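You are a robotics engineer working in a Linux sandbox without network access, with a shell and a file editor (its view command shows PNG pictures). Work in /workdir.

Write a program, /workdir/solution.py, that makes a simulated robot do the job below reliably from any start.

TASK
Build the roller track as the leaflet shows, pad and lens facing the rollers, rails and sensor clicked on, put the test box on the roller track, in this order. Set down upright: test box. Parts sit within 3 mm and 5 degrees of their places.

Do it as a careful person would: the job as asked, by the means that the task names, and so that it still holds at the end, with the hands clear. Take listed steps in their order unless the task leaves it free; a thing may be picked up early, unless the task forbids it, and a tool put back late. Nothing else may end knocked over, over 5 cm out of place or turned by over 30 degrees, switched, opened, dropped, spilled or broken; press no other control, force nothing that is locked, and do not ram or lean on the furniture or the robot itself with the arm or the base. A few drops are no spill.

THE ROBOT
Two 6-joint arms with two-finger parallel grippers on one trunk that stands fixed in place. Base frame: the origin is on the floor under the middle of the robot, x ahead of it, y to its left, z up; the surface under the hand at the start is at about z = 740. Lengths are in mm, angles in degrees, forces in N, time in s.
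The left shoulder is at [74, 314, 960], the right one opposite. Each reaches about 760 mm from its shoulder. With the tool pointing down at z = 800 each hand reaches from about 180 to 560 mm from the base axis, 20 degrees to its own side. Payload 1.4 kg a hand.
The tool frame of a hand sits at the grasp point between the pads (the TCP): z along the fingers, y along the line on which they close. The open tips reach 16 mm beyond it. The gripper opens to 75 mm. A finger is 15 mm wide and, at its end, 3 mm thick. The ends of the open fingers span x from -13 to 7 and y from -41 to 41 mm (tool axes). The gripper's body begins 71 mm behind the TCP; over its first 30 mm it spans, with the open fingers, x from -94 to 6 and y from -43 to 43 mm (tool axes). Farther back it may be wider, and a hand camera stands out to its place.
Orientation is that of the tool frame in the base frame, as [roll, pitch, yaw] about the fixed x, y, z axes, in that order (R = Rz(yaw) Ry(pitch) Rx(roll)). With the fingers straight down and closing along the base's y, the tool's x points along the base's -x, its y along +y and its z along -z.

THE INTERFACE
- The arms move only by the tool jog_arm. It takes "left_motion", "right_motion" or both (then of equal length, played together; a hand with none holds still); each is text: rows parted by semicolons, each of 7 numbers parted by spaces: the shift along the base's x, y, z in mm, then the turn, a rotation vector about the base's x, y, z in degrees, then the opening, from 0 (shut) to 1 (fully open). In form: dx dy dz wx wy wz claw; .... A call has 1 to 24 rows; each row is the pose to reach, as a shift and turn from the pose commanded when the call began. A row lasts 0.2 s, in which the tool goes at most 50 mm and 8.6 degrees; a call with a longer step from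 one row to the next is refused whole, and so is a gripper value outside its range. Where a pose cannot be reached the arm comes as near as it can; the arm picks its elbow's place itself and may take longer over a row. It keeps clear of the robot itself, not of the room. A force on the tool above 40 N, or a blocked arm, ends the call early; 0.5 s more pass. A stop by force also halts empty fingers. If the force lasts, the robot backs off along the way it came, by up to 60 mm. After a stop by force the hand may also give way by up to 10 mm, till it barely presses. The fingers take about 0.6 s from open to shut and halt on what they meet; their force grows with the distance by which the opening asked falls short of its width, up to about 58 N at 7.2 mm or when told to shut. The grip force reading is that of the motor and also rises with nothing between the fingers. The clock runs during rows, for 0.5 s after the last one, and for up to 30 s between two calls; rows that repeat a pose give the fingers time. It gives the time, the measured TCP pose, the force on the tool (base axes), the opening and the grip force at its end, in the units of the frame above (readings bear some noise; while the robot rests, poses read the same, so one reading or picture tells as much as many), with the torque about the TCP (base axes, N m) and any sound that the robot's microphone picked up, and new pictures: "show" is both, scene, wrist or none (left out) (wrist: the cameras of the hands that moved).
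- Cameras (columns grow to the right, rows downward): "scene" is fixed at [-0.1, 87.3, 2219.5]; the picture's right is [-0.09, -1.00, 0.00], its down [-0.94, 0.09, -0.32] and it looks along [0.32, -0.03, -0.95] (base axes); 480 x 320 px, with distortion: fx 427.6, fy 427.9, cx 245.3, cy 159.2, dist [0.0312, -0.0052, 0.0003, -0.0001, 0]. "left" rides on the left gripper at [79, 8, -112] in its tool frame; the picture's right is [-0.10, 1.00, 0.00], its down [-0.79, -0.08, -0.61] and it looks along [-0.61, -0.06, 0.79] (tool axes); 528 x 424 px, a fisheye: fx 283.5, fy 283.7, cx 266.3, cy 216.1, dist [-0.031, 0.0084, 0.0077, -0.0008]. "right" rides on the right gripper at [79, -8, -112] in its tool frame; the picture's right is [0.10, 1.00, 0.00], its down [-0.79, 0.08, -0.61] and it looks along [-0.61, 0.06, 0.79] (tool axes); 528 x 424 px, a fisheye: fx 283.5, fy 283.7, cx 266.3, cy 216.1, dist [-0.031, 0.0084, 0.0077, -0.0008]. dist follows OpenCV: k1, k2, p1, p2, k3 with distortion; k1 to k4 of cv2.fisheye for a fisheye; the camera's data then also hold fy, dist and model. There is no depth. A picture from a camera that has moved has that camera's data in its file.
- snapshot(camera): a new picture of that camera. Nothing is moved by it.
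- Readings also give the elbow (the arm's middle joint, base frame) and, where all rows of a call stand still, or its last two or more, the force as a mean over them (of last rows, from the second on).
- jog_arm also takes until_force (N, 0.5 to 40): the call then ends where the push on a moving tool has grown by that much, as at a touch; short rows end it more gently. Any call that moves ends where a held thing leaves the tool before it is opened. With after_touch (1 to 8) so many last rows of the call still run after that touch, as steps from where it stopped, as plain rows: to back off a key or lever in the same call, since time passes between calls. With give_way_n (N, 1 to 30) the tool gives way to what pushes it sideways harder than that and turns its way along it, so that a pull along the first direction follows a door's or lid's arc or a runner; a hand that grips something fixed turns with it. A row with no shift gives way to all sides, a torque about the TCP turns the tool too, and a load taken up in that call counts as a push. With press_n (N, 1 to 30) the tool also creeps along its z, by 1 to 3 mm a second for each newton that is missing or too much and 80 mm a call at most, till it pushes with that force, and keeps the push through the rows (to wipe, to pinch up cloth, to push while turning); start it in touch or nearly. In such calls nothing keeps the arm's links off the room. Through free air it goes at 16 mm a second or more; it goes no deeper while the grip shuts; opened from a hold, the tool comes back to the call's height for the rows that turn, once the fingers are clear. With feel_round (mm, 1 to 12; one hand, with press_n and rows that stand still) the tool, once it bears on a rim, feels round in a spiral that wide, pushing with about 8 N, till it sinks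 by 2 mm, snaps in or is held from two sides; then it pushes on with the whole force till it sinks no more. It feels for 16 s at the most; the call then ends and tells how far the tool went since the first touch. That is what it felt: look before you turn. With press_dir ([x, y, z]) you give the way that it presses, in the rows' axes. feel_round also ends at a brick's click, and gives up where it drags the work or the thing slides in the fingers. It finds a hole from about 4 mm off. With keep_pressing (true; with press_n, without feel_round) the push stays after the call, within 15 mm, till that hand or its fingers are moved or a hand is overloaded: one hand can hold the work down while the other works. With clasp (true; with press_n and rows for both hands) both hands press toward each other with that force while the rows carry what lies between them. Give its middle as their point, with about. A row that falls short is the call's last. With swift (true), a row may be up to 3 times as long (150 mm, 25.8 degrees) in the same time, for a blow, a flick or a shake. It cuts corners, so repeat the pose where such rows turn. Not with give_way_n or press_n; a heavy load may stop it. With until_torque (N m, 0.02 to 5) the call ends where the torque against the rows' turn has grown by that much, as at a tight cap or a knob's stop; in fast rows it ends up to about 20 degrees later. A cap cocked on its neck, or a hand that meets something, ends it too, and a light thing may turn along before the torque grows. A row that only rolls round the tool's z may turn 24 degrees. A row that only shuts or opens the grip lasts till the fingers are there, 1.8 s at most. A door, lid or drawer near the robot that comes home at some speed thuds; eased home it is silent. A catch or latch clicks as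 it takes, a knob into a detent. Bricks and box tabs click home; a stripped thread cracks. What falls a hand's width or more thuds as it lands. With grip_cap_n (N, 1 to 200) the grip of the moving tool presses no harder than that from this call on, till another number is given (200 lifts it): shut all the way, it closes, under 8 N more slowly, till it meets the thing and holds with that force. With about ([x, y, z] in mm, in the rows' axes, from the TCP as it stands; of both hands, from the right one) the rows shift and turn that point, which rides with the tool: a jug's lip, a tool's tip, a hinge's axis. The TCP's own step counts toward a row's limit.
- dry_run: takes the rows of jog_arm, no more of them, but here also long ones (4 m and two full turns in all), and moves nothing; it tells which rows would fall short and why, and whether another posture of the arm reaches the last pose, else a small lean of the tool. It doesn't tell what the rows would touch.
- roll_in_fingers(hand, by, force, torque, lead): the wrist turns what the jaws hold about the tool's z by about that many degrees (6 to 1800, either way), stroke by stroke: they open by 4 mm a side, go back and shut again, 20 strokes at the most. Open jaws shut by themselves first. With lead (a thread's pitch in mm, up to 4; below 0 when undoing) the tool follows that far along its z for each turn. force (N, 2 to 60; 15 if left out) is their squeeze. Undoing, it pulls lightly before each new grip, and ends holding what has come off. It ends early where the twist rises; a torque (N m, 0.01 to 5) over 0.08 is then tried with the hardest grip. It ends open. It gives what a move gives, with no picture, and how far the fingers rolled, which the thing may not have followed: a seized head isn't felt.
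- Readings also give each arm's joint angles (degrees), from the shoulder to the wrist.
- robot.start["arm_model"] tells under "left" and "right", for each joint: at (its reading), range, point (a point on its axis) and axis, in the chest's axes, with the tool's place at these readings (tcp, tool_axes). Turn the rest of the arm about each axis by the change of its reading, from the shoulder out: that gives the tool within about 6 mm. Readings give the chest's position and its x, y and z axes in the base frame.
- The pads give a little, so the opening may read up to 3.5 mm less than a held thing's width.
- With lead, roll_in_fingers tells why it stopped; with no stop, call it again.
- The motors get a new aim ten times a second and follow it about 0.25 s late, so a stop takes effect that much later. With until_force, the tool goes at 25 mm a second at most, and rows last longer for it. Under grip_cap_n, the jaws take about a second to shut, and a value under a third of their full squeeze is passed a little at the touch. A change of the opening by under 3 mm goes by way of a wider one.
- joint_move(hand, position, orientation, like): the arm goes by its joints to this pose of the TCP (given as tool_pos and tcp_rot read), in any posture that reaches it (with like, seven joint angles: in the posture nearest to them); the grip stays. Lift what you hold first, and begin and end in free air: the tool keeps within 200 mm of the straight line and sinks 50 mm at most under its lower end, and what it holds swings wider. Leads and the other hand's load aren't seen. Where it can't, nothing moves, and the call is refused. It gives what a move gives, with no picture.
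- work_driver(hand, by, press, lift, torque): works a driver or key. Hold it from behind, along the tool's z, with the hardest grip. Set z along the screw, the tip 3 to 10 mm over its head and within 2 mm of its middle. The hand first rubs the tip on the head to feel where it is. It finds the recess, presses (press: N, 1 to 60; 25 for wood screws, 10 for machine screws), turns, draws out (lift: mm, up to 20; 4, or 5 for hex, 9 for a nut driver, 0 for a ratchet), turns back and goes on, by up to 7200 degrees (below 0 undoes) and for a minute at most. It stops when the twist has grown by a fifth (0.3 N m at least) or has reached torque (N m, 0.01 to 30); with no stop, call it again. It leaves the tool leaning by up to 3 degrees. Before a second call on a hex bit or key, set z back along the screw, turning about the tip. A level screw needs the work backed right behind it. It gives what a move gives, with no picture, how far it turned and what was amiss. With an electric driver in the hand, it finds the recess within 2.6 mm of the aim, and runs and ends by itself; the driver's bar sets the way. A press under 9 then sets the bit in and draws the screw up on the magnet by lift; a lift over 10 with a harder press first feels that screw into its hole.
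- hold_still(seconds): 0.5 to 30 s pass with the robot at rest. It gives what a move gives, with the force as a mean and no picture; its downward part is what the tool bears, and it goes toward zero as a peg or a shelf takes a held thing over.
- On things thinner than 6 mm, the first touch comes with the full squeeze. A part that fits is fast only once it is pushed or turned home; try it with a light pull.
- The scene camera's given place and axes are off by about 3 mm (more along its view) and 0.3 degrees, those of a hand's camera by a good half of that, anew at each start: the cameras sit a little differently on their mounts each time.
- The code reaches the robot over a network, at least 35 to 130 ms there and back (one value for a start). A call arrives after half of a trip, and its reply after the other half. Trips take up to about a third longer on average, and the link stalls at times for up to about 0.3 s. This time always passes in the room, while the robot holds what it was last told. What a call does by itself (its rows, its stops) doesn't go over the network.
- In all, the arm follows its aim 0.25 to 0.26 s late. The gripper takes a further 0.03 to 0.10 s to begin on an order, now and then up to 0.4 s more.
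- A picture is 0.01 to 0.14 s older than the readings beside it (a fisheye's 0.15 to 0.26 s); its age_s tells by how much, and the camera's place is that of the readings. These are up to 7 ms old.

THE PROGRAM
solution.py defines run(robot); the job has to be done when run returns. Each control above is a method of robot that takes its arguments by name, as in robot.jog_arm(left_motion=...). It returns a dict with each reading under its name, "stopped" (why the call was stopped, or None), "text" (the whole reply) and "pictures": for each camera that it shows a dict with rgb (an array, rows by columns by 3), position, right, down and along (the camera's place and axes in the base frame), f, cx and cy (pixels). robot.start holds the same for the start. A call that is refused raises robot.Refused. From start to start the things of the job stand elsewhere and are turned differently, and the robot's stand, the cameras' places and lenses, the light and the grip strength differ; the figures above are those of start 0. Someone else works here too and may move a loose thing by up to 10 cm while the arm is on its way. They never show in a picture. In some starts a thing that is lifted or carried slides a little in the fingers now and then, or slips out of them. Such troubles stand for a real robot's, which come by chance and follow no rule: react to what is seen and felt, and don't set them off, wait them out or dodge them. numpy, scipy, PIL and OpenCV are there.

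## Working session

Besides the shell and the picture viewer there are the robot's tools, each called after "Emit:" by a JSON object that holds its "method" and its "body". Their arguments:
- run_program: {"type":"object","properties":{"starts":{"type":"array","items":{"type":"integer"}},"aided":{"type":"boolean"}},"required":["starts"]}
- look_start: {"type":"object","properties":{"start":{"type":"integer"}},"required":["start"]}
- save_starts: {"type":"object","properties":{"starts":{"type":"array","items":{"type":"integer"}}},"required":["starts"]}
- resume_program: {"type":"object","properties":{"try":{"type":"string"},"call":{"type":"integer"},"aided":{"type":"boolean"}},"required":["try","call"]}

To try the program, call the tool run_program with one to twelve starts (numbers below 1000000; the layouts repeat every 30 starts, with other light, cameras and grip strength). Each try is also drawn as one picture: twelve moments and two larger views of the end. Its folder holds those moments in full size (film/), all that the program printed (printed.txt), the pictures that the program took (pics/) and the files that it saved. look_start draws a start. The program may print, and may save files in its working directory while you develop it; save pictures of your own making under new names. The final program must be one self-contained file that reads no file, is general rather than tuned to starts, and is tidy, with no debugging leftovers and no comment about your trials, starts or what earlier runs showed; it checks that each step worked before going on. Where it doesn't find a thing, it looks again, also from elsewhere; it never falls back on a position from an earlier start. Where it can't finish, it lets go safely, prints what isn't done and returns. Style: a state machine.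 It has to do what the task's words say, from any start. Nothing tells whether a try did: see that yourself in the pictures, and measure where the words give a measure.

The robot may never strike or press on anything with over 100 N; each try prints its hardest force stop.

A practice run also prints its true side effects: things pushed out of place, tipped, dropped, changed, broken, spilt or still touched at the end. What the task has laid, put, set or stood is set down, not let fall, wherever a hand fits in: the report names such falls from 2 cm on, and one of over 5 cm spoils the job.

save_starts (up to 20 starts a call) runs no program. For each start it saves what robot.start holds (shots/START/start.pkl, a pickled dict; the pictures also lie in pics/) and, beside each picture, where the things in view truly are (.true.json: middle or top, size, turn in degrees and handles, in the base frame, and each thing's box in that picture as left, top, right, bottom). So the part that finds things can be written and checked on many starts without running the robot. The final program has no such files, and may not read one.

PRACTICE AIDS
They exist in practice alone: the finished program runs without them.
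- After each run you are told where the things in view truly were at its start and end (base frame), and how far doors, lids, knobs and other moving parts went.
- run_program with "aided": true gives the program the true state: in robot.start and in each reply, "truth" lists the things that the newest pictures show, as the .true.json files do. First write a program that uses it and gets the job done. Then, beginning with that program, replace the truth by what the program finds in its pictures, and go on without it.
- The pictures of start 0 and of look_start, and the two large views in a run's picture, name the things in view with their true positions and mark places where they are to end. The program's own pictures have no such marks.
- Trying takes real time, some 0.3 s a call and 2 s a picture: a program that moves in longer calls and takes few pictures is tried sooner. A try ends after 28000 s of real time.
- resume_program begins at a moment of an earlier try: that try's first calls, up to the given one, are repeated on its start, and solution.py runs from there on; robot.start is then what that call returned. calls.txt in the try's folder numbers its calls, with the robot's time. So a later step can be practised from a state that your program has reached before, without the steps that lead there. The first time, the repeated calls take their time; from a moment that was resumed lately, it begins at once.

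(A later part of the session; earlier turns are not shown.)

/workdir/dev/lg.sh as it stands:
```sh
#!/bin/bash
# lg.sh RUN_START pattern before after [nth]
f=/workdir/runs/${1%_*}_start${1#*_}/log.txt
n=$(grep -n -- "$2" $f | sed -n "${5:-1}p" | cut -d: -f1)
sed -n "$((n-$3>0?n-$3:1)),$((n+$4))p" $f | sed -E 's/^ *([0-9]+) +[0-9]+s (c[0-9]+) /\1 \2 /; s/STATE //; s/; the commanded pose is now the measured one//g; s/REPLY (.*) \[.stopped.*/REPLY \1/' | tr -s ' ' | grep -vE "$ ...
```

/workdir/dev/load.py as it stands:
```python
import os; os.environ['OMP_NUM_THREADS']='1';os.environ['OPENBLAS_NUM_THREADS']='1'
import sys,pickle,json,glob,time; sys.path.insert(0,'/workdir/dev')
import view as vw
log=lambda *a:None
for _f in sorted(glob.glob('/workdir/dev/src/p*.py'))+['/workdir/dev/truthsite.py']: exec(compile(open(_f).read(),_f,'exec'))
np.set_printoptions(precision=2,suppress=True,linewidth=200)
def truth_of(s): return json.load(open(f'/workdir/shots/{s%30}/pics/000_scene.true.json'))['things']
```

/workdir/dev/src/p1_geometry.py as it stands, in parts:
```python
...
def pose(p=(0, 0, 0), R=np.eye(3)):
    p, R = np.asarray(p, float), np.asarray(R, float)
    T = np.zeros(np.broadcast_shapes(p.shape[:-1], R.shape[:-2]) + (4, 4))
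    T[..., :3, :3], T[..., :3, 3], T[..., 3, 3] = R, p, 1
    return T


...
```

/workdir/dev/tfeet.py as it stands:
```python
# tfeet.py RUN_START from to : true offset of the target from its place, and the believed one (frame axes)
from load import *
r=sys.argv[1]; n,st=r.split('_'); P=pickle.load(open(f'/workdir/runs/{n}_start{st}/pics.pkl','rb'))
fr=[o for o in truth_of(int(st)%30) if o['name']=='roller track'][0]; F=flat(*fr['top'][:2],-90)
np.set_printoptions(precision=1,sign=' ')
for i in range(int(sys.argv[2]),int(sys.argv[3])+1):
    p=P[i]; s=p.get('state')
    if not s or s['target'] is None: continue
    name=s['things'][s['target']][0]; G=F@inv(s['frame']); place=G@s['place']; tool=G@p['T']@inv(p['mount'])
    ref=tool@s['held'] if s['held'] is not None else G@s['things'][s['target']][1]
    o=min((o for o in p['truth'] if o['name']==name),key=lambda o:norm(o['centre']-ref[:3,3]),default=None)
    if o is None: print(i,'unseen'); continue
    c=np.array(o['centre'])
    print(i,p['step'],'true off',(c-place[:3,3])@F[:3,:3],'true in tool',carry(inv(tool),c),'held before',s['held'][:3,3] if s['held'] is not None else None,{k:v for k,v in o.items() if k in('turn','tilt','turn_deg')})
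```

Emit:
{"method": "run_program", "body": {"starts": [32,35,42,45,46,48,49,51,53,55,56,59], "aided": true}}

```text
start 32: the program ran to its end; ended at 851 s after 547 calls; force stops 0; side effects: none; picture: runs/018_start32/film.png
truly, at the start (base frame, mm): track roller middle [375.0, 442.0, 766.0], turned 173.0 degrees; track roller middle [417.0, 437.0, 766.0], turned 173.0 degrees; track roller middle [500.0, 427.0, 766.0], turned 173.0 degrees; track roller middle [542.0, 422.0, 766.0], turned 173.0 degrees; track roller middle [584.0, 417.0, 766.0], turned 173.0 degrees; brake roller middle [458.0, 432.0, 766.0], turned 173.0 degrees; track roller middle [625.0, 412.0, 766.0], turned 173.0 degrees; end stop middle [754.0, -204.0, 771.0], turned -119.0 degrees; guide rail middle [347.0, 89.0, 753.0], turned -95.0 degrees; guide rail middle [437.0, 109.0, 753.0], turned -89.0 degrees; photo sensor middle [548.0, -211.0, 765.0], turned 97.0 degrees; test box middle [416.0, -203.0, 775.0], turned -104.0 degrees; roller track top [555.0, 109.0, 796.0], turned -90.0 degrees; roller cradle middle [499.0, 427.0, 754.0], turned -97.0 degrees
truly, at the end (base frame, mm): track roller middle [554.0, -17.0, 784.0], turned -90.0 degrees; track roller middle [554.0, 66.0, 784.0], turned 90.0 degrees; track roller middle [554.0, 109.0, 784.0], turned -90.0 degrees; track roller middle [554.0, 151.0, 784.0], turned 90.0 degrees; track roller middle [554.0, 193.0, 784.0], turned 90.0 degrees; brake roller middle [553.0, 25.0, 784.0], turned 90.0 degrees; track roller middle [556.0, 235.0, 784.0], turned -90.0 degrees; end stop middle [553.0, -51.0, 799.0], turned -90.0 degrees; guide rail middle [622.0, 109.0, 811.0], turned -90.0 degrees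; guide rail middle [488.0, 109.0, 811.0], turned -90.0 degrees; photo sensor middle [655.0, 46.0, 823.0], turned -90.0 degrees; test box middle [557.0, 111.0, 831.0], turned 90.0 degrees
approach: the track roller is not where it should be
find_pins: the rail does not find its pins
verify: the photo sensor is not where it should be
bring: the test box is not seen in the hand
bring: the test box is not seen in the hand
bring: the test box is not seen in the hand
The track is built and the test box is on it.

start 35: the program ran to its end; ended at 710 s after 462 calls; force stops 0; side effects: none; picture: runs/018_start35/film.png
truly, at the start (base frame, mm): track roller middle [283.0, 211.0, 766.0], turned -171.0 degrees; track roller middle [325.0, 217.0, 766.0], turned -171.0 degrees; track roller middle [408.0, 230.0, 766.0], turned -171.0 degrees; track roller middle [449.0, 236.0, 766.0], turned -171.0 degrees; track roller middle [491.0, 242.0, 766.0], turned -171.0 degrees; brake roller middle [366.0, 223.0, 766.0], turned -171.0 degrees; track roller middle [532.0, 249.0, 766.0], turned -171.0 degrees; end stop middle [383.0, -435.0, 771.0], turned 79.0 degrees; guide rail middle [256.0, -146.0, 753.0], turned 96.0 degrees; guide rail middle [329.0, -137.0, 753.0], turned -92.0 degrees; photo sensor middle [632.0, -380.0, 765.0], turned -57.0 degrees; test box middle [454.0, -335.0, 775.0], turned 36.0 degrees; roller track top [455.0, -91.0, 796.0], turned -90.0 degrees; roller cradle middle [407.0, 230.0, 754.0], turned -81.0 degrees
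truly, at the end (base frame, mm): track roller middle [455.0, 35.0, 784.0], turned -90.0 degrees; track roller middle [455.0, -7.0, 784.0], turned -90.0 degrees; track roller middle [454.0, -133.0, 784.0], turned -90.0 degrees; track roller middle [454.0, -217.0, 784.0], turned -90.0 degrees; track roller middle [453.0, -49.0, 784.0], turned -90.0 degrees; brake roller middle [453.0, -175.0, 784.0], turned 90.0 degrees; track roller middle [454.0, -91.0, 784.0], turned -90.0 degrees; end stop middle [454.0, -250.0, 799.0], turned -90.0 degrees; guide rail middle [388.0, -91.0, 811.0], turned 90.0 degrees; guide rail middle [522.0, -91.0, 811.0], turned -90.0 degrees; photo sensor middle [555.0, -154.0, 823.0], turned -90.0 degrees; test box middle [454.0, -90.0, 831.0], turned 90.0 degrees; roller track top [455.0, -91.0, 796.0], turned -90.0 degrees
The end stop is not in its place.
bring: the right arm stopped: out of reach
The track is built and the test box is on it.

start 42: the program ran to its end; ended at 622 s after 387 calls; force stops 0; side effects: none; picture: runs/018_start42/film.png
truly, at the start (base frame, mm): track roller middle [323.0, 171.0, 766.0], turned -180.0 degrees; track roller middle [365.0, 171.0, 766.0], turned -180.0 degrees; track roller middle [449.0, 171.0, 766.0], turned -180.0 degrees; track roller middle [491.0, 172.0, 766.0], turned -180.0 degrees; track roller middle [533.0, 172.0, 766.0], turned -180.0 degrees; brake roller middle [407.0, 171.0, 766.0], turned -180.0 degrees; track roller middle [575.0, 172.0, 766.0], turned -180.0 degrees; end stop middle [275.0, -497.0, 771.0], turned 144.0 degrees; guide rail middle [281.0, -69.0, 753.0], turned 73.0 degrees; guide rail middle [378.0, -387.0, 753.0], turned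 -177.0 degrees; photo sensor middle [671.0, -290.0, 765.0], turned -42.0 degrees; test box middle [466.0, -516.0, 775.0], turned 20.0 degrees; roller track top [455.0, -141.0, 796.0], turned -90.0 degrees; roller cradle middle [449.0, 171.0, 754.0], turned -90.0 degrees
truly, at the end (base frame, mm): track roller middle [454.0, -267.0, 784.0], turned 90.0 degrees; track roller middle [453.0, -183.0, 784.0], turned 90.0 degrees; track roller middle [454.0, -141.0, 784.0], turned -90.0 degrees; track roller middle [453.0, -99.0, 784.0], turned -90.0 degrees; track roller middle [454.0, -57.0, 784.0], turned -90.0 degrees; brake roller middle [454.0, -225.0, 784.0], turned 90.0 degrees; track roller middle [455.0, -15.0, 784.0], turned -90.0 degrees; end stop middle [455.0, -300.0, 799.0], turned -90.0 degrees; guide rail middle [388.0, -141.0, 811.0], turned 90.0 degrees; guide rail middle [522.0, -141.0, 811.0], turned 90.0 degrees; photo sensor middle [555.0, -204.0, 823.0], turned -93.0 degrees; test box middle [453.0, -141.0, 831.0], turned 90.0 degrees; roller track top [455.0, -141.0, 796.0], turned -90.0 degrees
The track is built and the test box is on it.

start 45: the program ran to its end; ended at 887 s after 550 calls; force stops 0; side effects: none; picture: runs/018_start45/film.png
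truly, at the start (base frame, mm): track roller middle [378.0, 332.0, 766.0], turned -171.0 degrees; track roller middle [420.0, 338.0, 766.0], turned -171.0 degrees; track roller middle [503.0, 351.0, 766.0], turned -171.0 degrees; track roller middle [544.0, 357.0, 766.0], turned -171.0 degrees; track roller middle [586.0, 364.0, 766.0], turned -171.0 degrees; brake roller middle [461.0, 344.0, 766.0], turned -171.0 degrees; track roller middle [627.0, 370.0, 766.0], turned -171.0 degrees; end stop middle [493.0, 45.0, 771.0], turned -14.0 degrees; guide rail middle [282.0, -2.0, 753.0], turned 82.0 degrees; guide rail middle [352.0, 77.0, 753.0], turned -92.0 degrees; photo sensor middle [297.0, -330.0, 765.0], turned 104.0 degrees; test box middle [395.0, -338.0, 775.0], turned -39.0 degrees; roller track top [505.0, 9.0, 796.0], turned -90.0 degrees; roller cradle middle [502.0, 351.0, 754.0], turned -81.0 degrees
truly, at the end (base frame, mm): track roller middle [504.0, -117.0, 784.0], turned -90.0 degrees; track roller middle [504.0, -33.0, 784.0], turned -90.0 degrees; track roller middle [504.0, 9.0, 784.0], turned -90.0 degrees; track roller middle [504.0, 51.0, 784.0], turned -90.0 degrees; track roller middle [504.0, 93.0, 784.0], turned 90.0 degrees; brake roller middle [503.0, -75.0, 784.0], turned -90.0 degrees; track roller middle [503.0, 135.0, 784.0], turned 90.0 degrees; end stop middle [506.0, -151.0, 799.0], turned -90.0 degrees; guide rail middle [438.0, 9.0, 811.0], turned 90.0 degrees; guide rail middle [572.0, 9.0, 811.0], turned -90.0 degrees; photo sensor middle [605.0, -54.0, 823.0], turned -90.0 degrees; test box middle [505.0, 11.0, 831.0], turned 90.0 degrees; roller track top [505.0, 9.0, 796.0], turned -90.0 degrees
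find_pins: the rail does not find its pins
find_pins: the rail does not find its pins
The track is built and the test box is on it.

start 46: the program ran to its end; ended at 1213 s after 584 calls; force stops 0; side effects: none; picture: runs/018_start46/film.png
truly, at the start (base frame, mm): track roller middle [373.0, 321.0, 766.0], turned -166.0 degrees; track roller middle [414.0, 331.0, 766.0], turned -166.0 degrees; track roller middle [495.0, 351.0, 766.0], turned -166.0 degrees; track roller middle [536.0, 361.0, 766.0], turned -166.0 degrees; track roller middle [577.0, 371.0, 766.0], turned -166.0 degrees; brake roller middle [455.0, 341.0, 766.0], turned -166.0 degrees; track roller middle [618.0, 382.0, 766.0], turned -166.0 degrees; end stop middle [415.0, -355.0, 771.0], turned 61.0 degrees; guide rail middle [282.0, -75.0, 753.0], turned -91.0 degrees; guide rail middle [353.0, 1.0, 753.0], turned -79.0 degrees; photo sensor middle [645.0, -38.0, 765.0], turned 148.0 degrees; test box middle [484.0, -220.0, 775.0], turned 16.0 degrees; roller track top [505.0, 9.0, 796.0], turned -90.0 degrees; roller cradle middle [495.0, 351.0, 754.0], turned -76.0 degrees
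truly, at the end (base frame, mm): track roller middle [504.0, -117.0, 784.0], turned -90.0 degrees; track roller middle [505.0, -33.0, 784.0], turned -90.0 degrees; track roller middle [504.0, 9.0, 784.0], turned -90.0 degrees; track roller middle [505.0, 51.0, 784.0], turned -90.0 degrees; track roller middle [504.0, 93.0, 784.0], turned -90.0 degrees; brake roller middle [503.0, -75.0, 784.0], turned -90.0 degrees; track roller middle [504.0, 135.0, 784.0], turned -90.0 degrees; end stop middle [504.0, -150.0, 799.0], turned -90.0 degrees; guide rail middle [438.0, 9.0, 811.0], turned -90.0 degrees; guide rail middle [572.0, 9.0, 811.0], turned -90.0 degrees; photo sensor middle [645.0, -38.0, 765.0], turned 148.0 degrees; test box middle [484.0, -220.0, 775.0], turned 16.0 degrees; roller track top [505.0, 9.0, 796.0], turned -90.0 degrees; leaflet middle [833.0, 62.0, 873.0], turned -96.0 degrees; roller cradle middle [495.0, 351.0, 754.0], turned -76.0 degrees
find_pins: the rail does not find its pins
grasp: the photo sensor is not where it was
grasp: the photo sensor is not where it was
grasp: the photo sensor is not where it was
grasp: the photo sensor is not where it was
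grasp: the photo sensor is not where it was
CRASH

start 48: the program ran to its end; ended at 631 s after 386 calls; force stops 0; side effects: none; picture: runs/018_start48/film.png
truly, at the start (base frame, mm): track roller middle [338.0, 302.0, 766.0], turned 172.0 degrees; track roller middle [380.0, 297.0, 766.0], turned 172.0 degrees; track roller middle [463.0, 285.0, 766.0], turned 172.0 degrees; track roller middle [505.0, 280.0, 766.0], turned 172.0 degrees; track roller middle [546.0, 274.0, 766.0], turned 172.0 degrees; brake roller middle [422.0, 291.0, 766.0], turned 172.0 degrees; track roller middle [588.0, 268.0, 766.0], turned 172.0 degrees; end stop middle [387.0, -415.0, 771.0], turned -77.0 degrees; guide rail middle [240.0, 9.0, 753.0], turned -96.0 degrees; guide rail middle [310.0, -49.0, 753.0], turned -79.0 degrees; photo sensor middle [418.0, -83.0, 765.0], turned 121.0 degrees; test box middle [441.0, -272.0, 775.0], turned -148.0 degrees; roller track top [455.0, -41.0, 796.0], turned -90.0 degrees; roller cradle middle [462.0, 285.0, 754.0], turned -98.0 degrees
truly, at the end (base frame, mm): track roller middle [453.0, -167.0, 784.0], turned -90.0 degrees; track roller middle [454.0, -83.0, 784.0], turned -90.0 degrees; track roller middle [453.0, -41.0, 784.0], turned -90.0 degrees; track roller middle [456.0, 1.0, 784.0], turned -90.0 degrees; track roller middle [455.0, 43.0, 784.0], turned 90.0 degrees; brake roller middle [453.0, -125.0, 784.0], turned 90.0 degrees; track roller middle [457.0, 85.0, 784.0], turned -90.0 degrees; end stop middle [456.0, -201.0, 799.0], turned -90.0 degrees; guide rail middle [388.0, -41.0, 811.0], turned -90.0 degrees; guide rail middle [522.0, -41.0, 811.0], turned -90.0 degrees; photo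 sensor middle [555.0, -104.0, 823.0], turned -90.0 degrees; test box middle [455.0, -40.0, 831.0], turned -90.0 degrees; roller track top [455.0, -41.0, 796.0], turned -90.0 degrees
The track is built and the test box is on it.

start 49: the program ran to its end; ended at 750 s after 493 calls; force stops 0; side effects: none; picture: runs/018_start49/film.png
truly, at the start (base frame, mm): track roller middle [406.0, 358.0, 766.0], turned 162.0 degrees; track roller middle [446.0, 345.0, 766.0], turned 162.0 degrees; track roller middle [525.0, 319.0, 766.0], turned 162.0 degrees; track roller middle [565.0, 306.0, 766.0], turned 162.0 degrees; track roller middle [605.0, 293.0, 766.0], turned 162.0 degrees; brake roller middle [486.0, 332.0, 766.0], turned 162.0 degrees; track roller middle [645.0, 280.0, 766.0], turned 162.0 degrees; end stop middle [481.0, -248.0, 771.0], turned -23.0 degrees; guide rail middle [301.0, -45.0, 753.0], turned 79.0 degrees; guide rail middle [378.0, -16.0, 753.0], turned -89.0 degrees; photo sensor middle [354.0, -370.0, 765.0], turned -18.0 degrees; test box middle [354.0, -282.0, 775.0], turned 20.0 degrees; roller track top [505.0, 9.0, 796.0], turned -90.0 degrees; roller cradle middle [525.0, 319.0, 754.0], turned -108.0 degrees
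truly, at the end (base frame, mm): track roller middle [504.0, -117.0, 784.0], turned -90.0 degrees; track roller middle [504.0, -33.0, 784.0], turned -90.0 degrees; track roller middle [504.0, 9.0, 784.0], turned 90.0 degrees; track roller middle [504.0, 51.0, 784.0], turned -90.0 degrees; track roller middle [504.0, 93.0, 784.0], turned 90.0 degrees; brake roller middle [503.0, -75.0, 784.0], turned 90.0 degrees; track roller middle [504.0, 135.0, 784.0], turned 90.0 degrees; end stop middle [504.0, -151.0, 799.0], turned -90.0 degrees; guide rail middle [572.0, 9.0, 811.0], turned 90.0 degrees; guide rail middle [438.0, 9.0, 811.0], turned -90.0 degrees; photo sensor middle [605.0, -54.0, 823.0], turned -90.0 degrees; test box middle [504.0, 9.0, 831.0], turned 90.0 degrees; roller track top [505.0, 9.0, 796.0], turned -90.0 degrees
bring: the guide rail is not seen in the hand
bring: the guide rail is not seen in the hand
bring: the guide rail is not seen in the hand
The track is built and the test box is on it.

start 51: the program ran to its end; ended at 716 s after 445 calls; force stops 0; side effects: none; picture: runs/018_start51/film.png
truly, at the start (base frame, mm): track roller middle [353.0, 476.0, 766.0], turned 157.0 degrees; track roller middle [392.0, 460.0, 766.0], turned 157.0 degrees; track roller middle [469.0, 427.0, 766.0], turned 157.0 degrees; track roller middle [508.0, 411.0, 766.0], turned 157.0 degrees; track roller middle [547.0, 395.0, 766.0], turned 157.0 degrees; brake roller middle [431.0, 444.0, 766.0], turned 157.0 degrees; track roller middle [586.0, 378.0, 766.0], turned 157.0 degrees; end stop middle [400.0, -301.0, 771.0], turned -171.0 degrees; guide rail middle [282.0, 136.0, 753.0], turned 95.0 degrees; guide rail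 middle [341.0, 103.0, 753.0], turned -86.0 degrees; photo sensor middle [501.0, 112.0, 765.0], turned 54.0 degrees; test box middle [576.0, -178.0, 775.0], turned 57.0 degrees; roller track top [505.0, 109.0, 796.0], turned -90.0 degrees; roller cradle middle [469.0, 428.0, 754.0], turned -113.0 degrees
truly, at the end (base frame, mm): track roller middle [503.0, -17.0, 784.0], turned -90.0 degrees; track roller middle [504.0, 67.0, 784.0], turned 90.0 degrees; track roller middle [504.0, 109.0, 784.0], turned 90.0 degrees; track roller middle [504.0, 151.0, 784.0], turned 90.0 degrees; track roller middle [504.0, 193.0, 784.0], turned 90.0 degrees; brake roller middle [503.0, 25.0, 784.0], turned 90.0 degrees; track roller middle [503.0, 235.0, 784.0], turned 90.0 degrees; end stop middle [505.0, -50.0, 799.0], turned -90.0 degrees; guide rail middle [438.0, 109.0, 811.0], turned 90.0 degrees; guide rail middle [572.0, 109.0, 811.0], turned 90.0 degrees; photo sensor middle [605.0, 46.0, 823.0], turned -90.0 degrees; test box middle [506.0, 111.0, 831.0], turned 90.0 degrees
The test box is not in its place.
The track is built and the test box is on it.

start 53: the program ran to its end; ended at 633 s after 401 calls; force stops 0; side effects: none; picture: runs/018_start53/film.png
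truly, at the start (base frame, mm): track roller middle [280.0, 279.0, 766.0], turned -175.0 degrees; track roller middle [322.0, 283.0, 766.0], turned -175.0 degrees; track roller middle [406.0, 291.0, 766.0], turned -175.0 degrees; track roller middle [447.0, 295.0, 766.0], turned -175.0 degrees; track roller middle [489.0, 298.0, 766.0], turned -175.0 degrees; brake roller middle [364.0, 287.0, 766.0], turned -175.0 degrees; track roller middle [531.0, 302.0, 766.0], turned -175.0 degrees; end stop middle [538.0, -367.0, 771.0], turned 26.0 degrees; guide rail middle [322.0, -147.0, 753.0], turned -71.0 degrees; guide rail middle [622.0, 62.0, 753.0], turned -87.0 degrees; photo sensor middle [253.0, -336.0, 765.0], turned -66.0 degrees; test box middle [375.0, -398.0, 775.0], turned 56.0 degrees; roller track top [455.0, -41.0, 796.0], turned -90.0 degrees; roller cradle middle [405.0, 291.0, 754.0], turned -85.0 degrees
truly, at the end (base frame, mm): track roller middle [454.0, 85.0, 784.0], turned -90.0 degrees; track roller middle [455.0, 43.0, 784.0], turned -90.0 degrees; track roller middle [454.0, 1.0, 784.0], turned -90.0 degrees; track roller middle [453.0, -167.0, 784.0], turned -90.0 degrees; track roller middle [454.0, -83.0, 784.0], turned -90.0 degrees; brake roller middle [453.0, -125.0, 784.0], turned -90.0 degrees; track roller middle [454.0, -41.0, 784.0], turned -90.0 degrees; end stop middle [455.0, -200.0, 799.0], turned -90.0 degrees; guide rail middle [522.0, -41.0, 811.0], turned -90.0 degrees; guide rail middle [388.0, -41.0, 811.0], turned -90.0 degrees; photo sensor middle [555.0, -104.0, 823.0], turned -90.0 degrees; test box middle [455.0, -42.0, 831.0], turned 90.0 degrees; roller track top [455.0, -41.0, 796.0], turned -90.0 degrees
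The track is built and the test box is on it.

start 55: the program ran to its end; ended at 722 s after 459 calls; force stops 0; side effects: none; picture: runs/018_start55/film.png
truly, at the start (base frame, mm): track roller middle [422.0, 359.0, 766.0], turned -158.0 degrees; track roller middle [461.0, 375.0, 766.0], turned -158.0 degrees; track roller middle [539.0, 406.0, 766.0], turned -158.0 degrees; track roller middle [578.0, 421.0, 766.0], turned -158.0 degrees; track roller middle [617.0, 437.0, 766.0], turned -158.0 degrees; brake roller middle [500.0, 390.0, 766.0], turned -158.0 degrees; track roller middle [656.0, 452.0, 766.0], turned -158.0 degrees; end stop middle [530.0, -223.0, 771.0], turned -98.0 degrees; guide rail middle [284.0, 45.0, 753.0], turned -89.0 degrees; guide rail middle [347.0, 103.0, 753.0], turned -101.0 degrees; photo sensor middle [531.0, -8.0, 765.0], turned -152.0 degrees; test box middle [418.0, -356.0, 775.0], turned -26.0 degrees; roller track top [505.0, 59.0, 796.0], turned -90.0 degrees; roller cradle middle [538.0, 405.0, 754.0], turned -68.0 degrees
truly, at the end (base frame, mm): track roller middle [503.0, -67.0, 784.0], turned -90.0 degrees; track roller middle [504.0, 17.0, 784.0], turned -90.0 degrees; track roller middle [503.0, 59.0, 784.0], turned -90.0 degrees; track roller middle [503.0, 101.0, 784.0], turned -90.0 degrees; track roller middle [504.0, 143.0, 784.0], turned 90.0 degrees; brake roller middle [503.0, -25.0, 784.0], turned -90.0 degrees; track roller middle [503.0, 185.0, 784.0], turned -90.0 degrees; end stop middle [504.0, -100.0, 799.0], turned -90.0 degrees; guide rail middle [438.0, 59.0, 811.0], turned -90.0 degrees; guide rail middle [572.0, 59.0, 811.0], turned -90.0 degrees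; photo sensor middle [605.0, -4.0, 823.0], turned -90.0 degrees; test box middle [506.0, 57.0, 831.0], turned 90.0 degrees
grasp: the track roller is not where it should be
The track is built and the test box is on it.

start 56: the program ran to its end; ended at 665 s after 416 calls; force stops 0; side effects: none; picture: runs/018_start56/film.png
truly, at the start (base frame, mm): track roller middle [316.0, 236.0, 766.0], turned 178.0 degrees; track roller middle [358.0, 235.0, 766.0], turned 178.0 degrees; track roller middle [442.0, 232.0, 766.0], turned 178.0 degrees; track roller middle [484.0, 231.0, 766.0], turned 178.0 degrees; track roller middle [526.0, 230.0, 766.0], turned 178.0 degrees; brake roller middle [400.0, 233.0, 766.0], turned 178.0 degrees; track roller middle [568.0, 228.0, 766.0], turned 178.0 degrees; end stop middle [469.0, -364.0, 771.0], turned -158.0 degrees; guide rail middle [276.0, -112.0, 753.0], turned -89.0 degrees; guide rail middle [339.0, -90.0, 753.0], turned -89.0 degrees; photo sensor middle [410.0, -221.0, 765.0], turned -44.0 degrees; test box middle [245.0, -376.0, 775.0], turned -91.0 degrees; roller track top [455.0, -41.0, 796.0], turned -90.0 degrees; roller cradle middle [441.0, 232.0, 754.0], turned -92.0 degrees
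truly, at the end (base frame, mm): track roller middle [454.0, 43.0, 784.0], turned -90.0 degrees; track roller middle [453.0, -167.0, 784.0], turned -90.0 degrees; track roller middle [453.0, -83.0, 784.0], turned -90.0 degrees; track roller middle [454.0, -41.0, 784.0], turned -90.0 degrees; track roller middle [455.0, 1.0, 784.0], turned -90.0 degrees; brake roller middle [453.0, -125.0, 784.0], turned -90.0 degrees; track roller middle [454.0, 85.0, 784.0], turned 90.0 degrees; end stop middle [456.0, -200.0, 799.0], turned -90.0 degrees; guide rail middle [522.0, -41.0, 811.0], turned -90.0 degrees; guide rail middle [388.0, -41.0, 811.0], turned -90.0 degrees; photo sensor middle [555.0, -104.0, 823.0], turned -90.0 degrees; test box middle [455.0, -40.0, 831.0], turned 91.0 degrees; roller track top [455.0, -41.0, 796.0], turned -90.0 degrees
The track is built and the test box is on it.

start 59: the program ran to its end; ended at 405 s after 244 calls; force stops 0; side effects: none; picture: runs/018_start59/film.png
truly, at the start (base frame, mm): track roller middle [289.0, 465.0, 766.0], turned 167.0 degrees; track roller middle [330.0, 456.0, 766.0], turned 167.0 degrees; track roller middle [412.0, 438.0, 766.0], turned 167.0 degrees; track roller middle [453.0, 429.0, 766.0], turned 167.0 degrees; track roller middle [494.0, 419.0, 766.0], turned 167.0 degrees; brake roller middle [371.0, 447.0, 766.0], turned 167.0 degrees; track roller middle [535.0, 410.0, 766.0], turned 167.0 degrees; end stop middle [452.0, -152.0, 771.0], turned -4.0 degrees; guide rail middle [179.0, 125.0, 753.0], turned -91.0 degrees; guide rail middle [248.0, 113.0, 753.0], turned -75.0 degrees; photo sensor middle [209.0, -151.0, 765.0], turned 66.0 degrees; test box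 middle [314.0, -155.0, 775.0], turned 23.0 degrees; roller track top [405.0, 109.0, 796.0], turned -90.0 degrees; roller cradle middle [411.0, 438.0, 754.0], turned -103.0 degrees
truly, at the end (base frame, mm): track roller middle [406.0, -17.0, 784.0], turned 90.0 degrees; track roller middle [405.0, 67.0, 784.0], turned 90.0 degrees; track roller middle [403.0, 109.0, 784.0], turned 90.0 degrees; track roller middle [403.0, 151.0, 784.0], turned 90.0 degrees; track roller middle [404.0, 193.0, 784.0], turned 90.0 degrees; brake roller middle [405.0, 25.0, 784.0], turned 90.0 degrees; track roller middle [404.0, 235.0, 784.0], turned 90.0 degrees; end stop middle [452.0, -152.0, 771.0], turned -4.0 degrees; guide rail middle [179.0, 125.0, 753.0], turned -91.0 degrees; guide rail middle [472.0, 109.0, 811.0], turned -90.0 degrees; photo sensor middle [209.0, -151.0, 765.0], turned 66.0 degrees; test box middle [314.0, -155.0, 775.0], turned 23.0 degrees; roller track top [405.0, 109.0, 796.0], turned -90.0 degrees
CRASH
```

```bash
cd /workdir/dev
for s in 46 59; do grep -A40 CRASH ../runs/018_start$s/log.txt | grep -v "^ *[\^~]*$" | tail -7 | cut -c1-160; done; W=170 ./lg.sh 018_46 "sensor is not where it was" 26 1 | cut -c1-200
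```

```text
    (score, T), = match_pattern(view, colours(view)[kind.colour] - 0.35, block_pattern(kind.half), yaws, area)
  File "solution.py", line 1244, in colours
    table = sample(view.smooth, uv[view.sees(uv)][None])[0]
  File "solution.py", line 472, in sample
    return cv2.remap(image, uv[..., 0], uv[..., 1], cv2.INTER_LINEAR, borderMode=cv2.BORDER_REPLICATE)
cv2.error: OpenCV(4.12.0) /io/opencv/modules/imgproc/src/imgwarp.cpp:1703: error: (-215:Assertion failed) !_map1.empty() in function 'remap'
 1213 2221s c584 p138 END
    (score, T), = match_pattern(view, colours(view)[kind.colour] - 0.35, block_pattern(kind.half), yaws, area)
  File "solution.py", line 1244, in colours
    table = sample(view.smooth, uv[view.sees(uv)][None])[0]
  File "solution.py", line 472, in sample
    return cv2.remap(image, uv[..., 0], uv[..., 1], cv2.INTER_LINEAR, borderMode=cv2.BORDER_REPLICATE)
cv2.error: OpenCV(4.12.0) /io/opencv/modules/imgproc/src/imgwarp.cpp:1703: error: (-215:Assertion failed) !_map1.empty() in function 'remap'
  405  939s c244 p59 END
619 c368 p89 fit n412 0.55 of 97 [ 6.9 1.2 -1.7 -0.1 0.3 -1.7]
619 c368 p89 colour 0.04 [-67. -67.] 31
619 c368 p89 fit n412 0.54 of 97 [ 6.5 1.1 -1.5 -0. 0.2 -1.4]
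619 c368 p89 fit n412 0.00 of 0 [-0. -0. -0. -0. 0. 0.]
619 c368 p89 fit n412 0.00 of 0 [ 0. 0. -0. -0. 0. -0.]
619 c368 p89 fit n412 0.00 of 0 [-0. 0. 0. -0. 0. -0.]
619 c368 p89 fit n412 0.00 of 0 [ 0. 0. 0. -0. 0. 0.]
619 c368 p89 fit n412 0.55 of 97 [ 1.2 0.3 -2.1 -0.1 0.3 -0.8]
619 c368 p89 fit n412 0.41 of 143 [ 7.5 -1.3 -2.4 -0.2 0.3 19.8]
619 c368 p89 fit n412 0.40 of 139 [ 2.7 0.7 -2.8 -0.2 0.3 -1.3]
619 c368 p89 fit n412 0.49 of 97 [ 2.5 -1.6 -2.5 -0.1 0.2 -2.3]
619 c368 p89 facing [ 1.15 -0.09 -0.1 -0.01]
619 c368 p89 colour orange 0.48 42
619 c368 p89 hover [ 1.1 0.9 -9.6 -1.6 0.1 -1.6]
625 c372 p90 fit n412 0.25 of 122 [ 44.5 -18.5 4.8 -0. -0. 0. ]
625 c372 p90 colour 0.04 [-80. -94.] 4
625 c372 p90 fit n412 0.24 of 133 [ 45.5 -10.4 4.9 0. -0.1 1.5]
625 c372 p90 fit n412 0.00 of 0 [ 0. 0. 0. 0. -0. 0.]
625 c372 p90 fit n412 0.00 of 0 [ 0. 0. -0. -0. -0. -0.]
625 c372 p90 fit n412 0.00 of 0 [ 0. 0. 0. 0. -0. 0.]
625 c372 p90 fit n412 0.00 of 0 [-0. 0. 0. 0. -0. 0.]
625 c372 p90 fit n412 0.36 of 118 [ 11. -12.9 3.9 -0.1 -0.2 -1.1]
625 c372 p90 fit n412 0.36 of 196 [ 11.3 -12.8 5.3 -0.3 0.4 8.2]
625 c372 p90 fit n412 0.29 of 181 [ 16.7 -13.6 3.1 0. -0. -3. ]
625 c372 p90 fit n412 0.34 of 127 [ 16.1 -10. 2.8 0.2 -0.3 -6.7]
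625 c372 p90 facing [-0.14 -0.14 -0.21 -0.16]
625 c372 p90 PRINT grasp: the photo sensor is not where it was
625 c372 p90 recover
```

```bash
cd /workdir/dev; grep "approach photo" ../runs/018_start46/log.txt | cut -c1-200 | tr -s ' ' | head -4; N=1 python3 pp.py 018_46:87 018_46:88 018_46:89:raw 018_46:90:raw 018_59:59:raw 018_49:$(grep -m1 "not seen in the hand" ../runs/018_start49/log.txt | grep -o " p[0-9]*" | tr -d ' p'); X="fit n" ./lg.sh 018_59 CRASH 3 0; ./lg.sh 018_49 "not seen in the hand" 9 0
```

```text
 594 1377s c359 p87 STATE approach photo sensor right via [646.6 -38.3 765. ] [ 490. -350. 765.] tool [ 0.6 0.3 -0.8] [ 0.3 0.4 -0.9] grasp [ 0. 0. 18.] [-0.5 0. -0.9]
 634 1444s c377 p91 STATE approach photo sensor right via [650.8 -40.5 765. ] [ 490. -350. 765.] tool [ 0.6 0.3 -0.7] [ 0.3 0.5 -0.8] grasp [ 0. 0. 18.] [-0.6 0. -0.8]
 665 1503s c389 p94 STATE approach photo sensor right via [650.5 -40.5 765. ] [ 490. -350. 765.] tool [ 0.6 0.3 -0.7] [ 0.3 0.5 -0.8] grasp [ 0. 0. 18.] [-0.6 0. -0.8]
 699 1561s c401 p97 STATE approach photo sensor right via [651.2 -40.2 765. ] [ 490. -350. 765.] tool [ 0.6 0.3 -0.7] [ 0.3 0.5 -0.8] grasp [ 0. 0. 18.] [-0.6 0. -0.8]
400 c241 p58 colour blue 0.85 613
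400 c241 p58 choose
400 c241 p58 approach guide rail right seat [ 665.7 -731.6 753. ] [339.4 107.6 811. ] tool [ 0.4 -0.5 -0.7] [ 0. 0.7 -0.7] grasp [-120. 0. 8.] [ 0.7 0. -0.7]
405 c244 p59 CRASH Traceback (most recent call last):
364 c229 p56 colour blue 0.92 586
364 c229 p56 hover [-3.7 5.7 -3.2 -0.2 1.1 0.3]
366 c232 p57 fit n696 0.79 of 204 [ 0.1 -0. 0.1 0.2 -0.7 -0.1]
366 c232 p57 colour blue 0.97 591
366 c232 p57 hover [-0.6 1.3 -0.2 0.3 -0.3 -0.5]
369 c233 p57 down [-1.2 1.1 0.8 0. -0.2 0.1]
371 c235 p57 bring
375 c238 p58 fit n696 0.35 of 76 [-0.7 0.4 0.9 0.2 0.1 -0. ]
375 c238 p58 fit n696 0.73 of 42 [-0.2 0.6 1.8 0.1 1.8 -0. ]
375 c238 p58 PRINT bring: the guide rail is not seen in the hand
```

View /tmp/a.png

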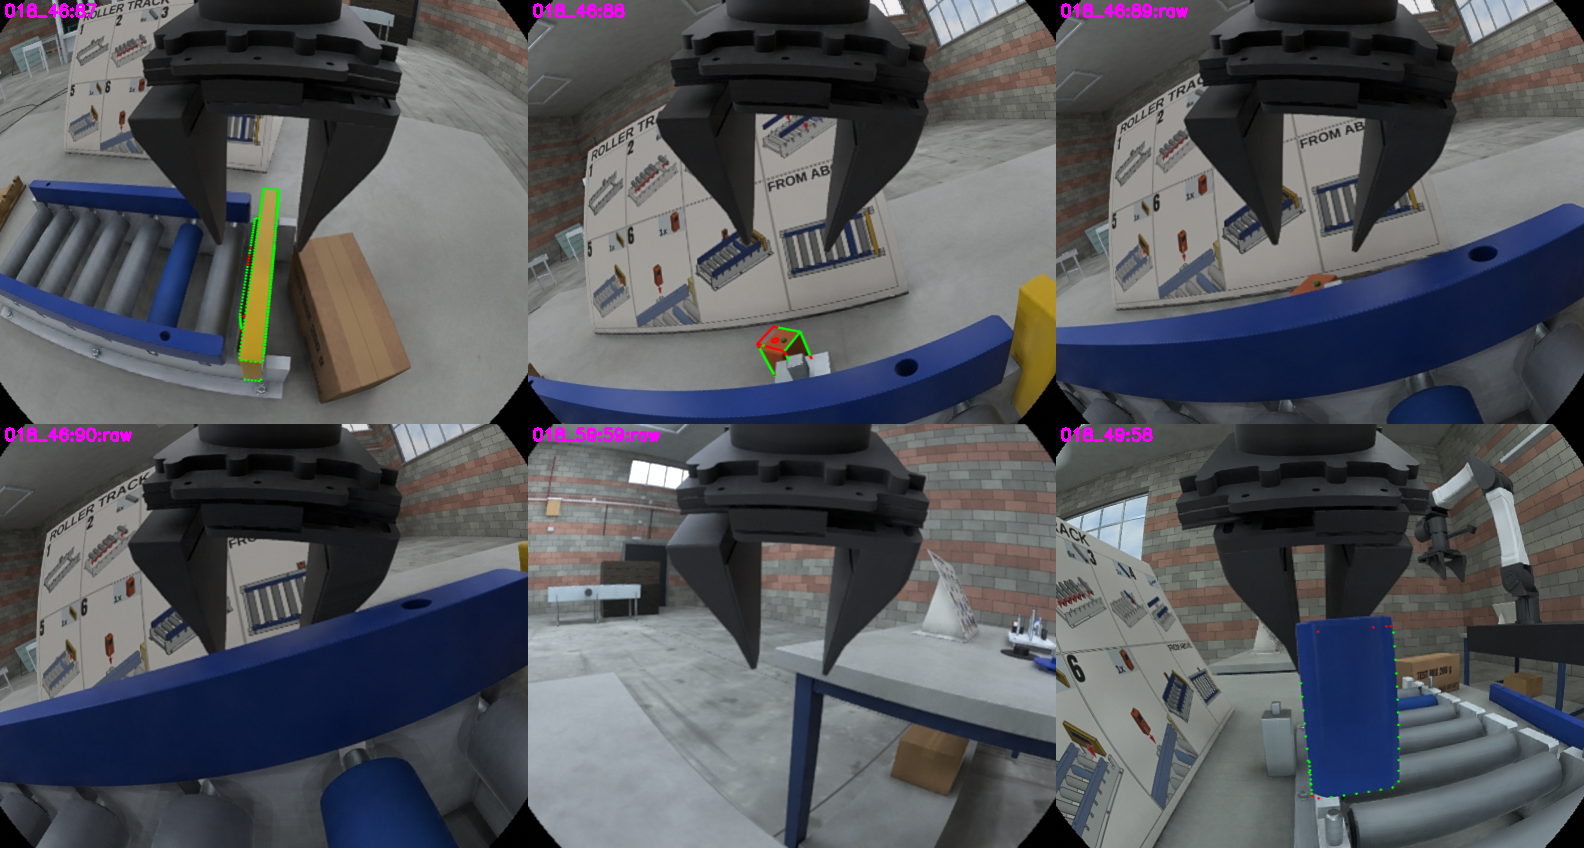

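```bash
cd /workdir/dev; pn(){ grep "$2" ../runs/018_start$1/log.txt | sed -n "${3:-1}p" | grep -o " p[0-9]*" | head -1| tr -d ' p'; }; grep "found" ../runs/018_start59/log.txt | cut -c1-100; N=2 python3 pp.py 018_59:0:raw 018_32:$(pn 32 "box is not seen") 018_32:$(pn 32 "sensor is not where") 018_55:$(pn 55 "roller is not where") 018_32:$(pn 32 "roller is not where") 018_45:$(pn 45 "find its pins"); ./lg.sh 018_32 "box is not seen" 4 0;  ./lg.sh 018_32 "sensor is not where" 4 0; ./lg.sh 018_55 "roller is not where" 3 0; ./lg.sh 018_32 "roller is not where" 3 0; X="fit n|colour" ./lg.sh 018_45 "find its pins" 32 0;  X="fit n|colour" ./lg.sh 018_35 "stop is not in" 22 0
```

```text
    8   12s c3 p0 found guide rail 0.66 [250. 112.] 105
    8   12s c3 p0 found guide rail 0.39 [ 668. -672.] 125
    8   12s c3 p0 found end stop 0.53 [ 453. -154.] 177
    8   12s c3 p0 found test box 0.58 [ 315. -157.] 22
    8   13s c3 p0 found photo sensor 0.58 [ 210. -153.] 30
726 c456 p110 bring
730 c459 p111 fit n336 0.81 of 65 [-1.2 -0.1 0.9 -0.1 -0.4 0.1]
730 c459 p111 fit n336 0.82 of 65 [-1.4 -0.1 0.5 -0.1 -0.9 0.1]
730 c459 p111 colour brown 0.0 676
730 c459 p111 PRINT bring: the test box is not seen in the hand
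697 c438 p106 verify
698 c440 p107 fit n5988 0.74 of 384 [-0.9 -0.5 3. -1. -0.3 -0.1]
698 c440 p107 fit n412 0.79 of 278 [-0.3 -2.6 1.3 -0.5 -0.2 -1.1]
698 c440 p107 colour orange 0.0 124
698 c440 p107 PRINT verify: the photo sensor is not where it should be
303 c181 p43 fit n1416 0.74 of 532 [-0.3 0. 0.1 0.1 0. 0. ]
303 c181 p43 fit n178 0.68 of 153 [-0.3 0.1 0.4 -0.2 -0. 0.1]
303 c181 p43 colour grey 0.09 132
303 c181 p43 PRINT grasp: the track roller is not where it should be
254 c150 p36 fit n1416 0.72 of 680 [0.5 2.1 0.5 0.4 0.1 0.3]
254 c150 p36 fit n178 0.67 of 138 [ 0.1 0.2 0.2 -0.2 -0. -0.1]
254 c150 p36 colour grey 0.06 132
254 c150 p36 PRINT approach: the track roller is not where it should be
458 c288 p71 feet [-2.8 0.7 44. ] [-2.9 -0.7 37.8] turn [-0.3 1.7 -0.4]
458 c288 p71 align
463 c291 p72 feet [ 0.2 -0.5 18.8] [ 0.2 -0.2 17.7] turn [0. 0.3 0.1]
463 c291 p72 find_pins
470 c294 p73 feet [0.4 0.4 7.4] [ 0.4 0.1 10.8] turn [-0.4 -0.9 -0.1]
479 c298 p74 feet [0.4 0.4 7.6] [ 0.4 0.3 10.6] turn [-0.2 -0.8 -0. ]
488 c302 p75 feet [0.3 0.2 7.8] [ 0.3 0.2 10.8] turn [ 0. -0.8 0. ]
496 c306 p76 feet [-0. -0.5 8.5] [-0. -0.6 10. ] turn [-0.6 -0.4 -0. ]
498 c307 p76 PRINT find_pins: the rail does not find its pins
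549 c347 p83 feet [ 0.5 -0.5 34.6] [ 0.2 -0.5 33.7] turn [-0.4 -0.2 0.1]
549 c347 p83 push_home
554 c350 p84 feet [-0.4 -3.5 0.2] [ 0.1 -3.5 -2.2] turn [-1. 0.1 -0.2]
559 c354 p85 feet [ 0.6 -1.4 0.2] [ 0.3 -1.5 -1.9] turn [-0.9 -0.1 0.1]
559 c354 p85 release
564 c357 p85 verify
565 c359 p86 judge
565 c359 p86 seated [ 0.8 -2. 0.2 -0.7 -1.1 0.1]
565 c359 p86 PRINT The end stop is not in its place.
```

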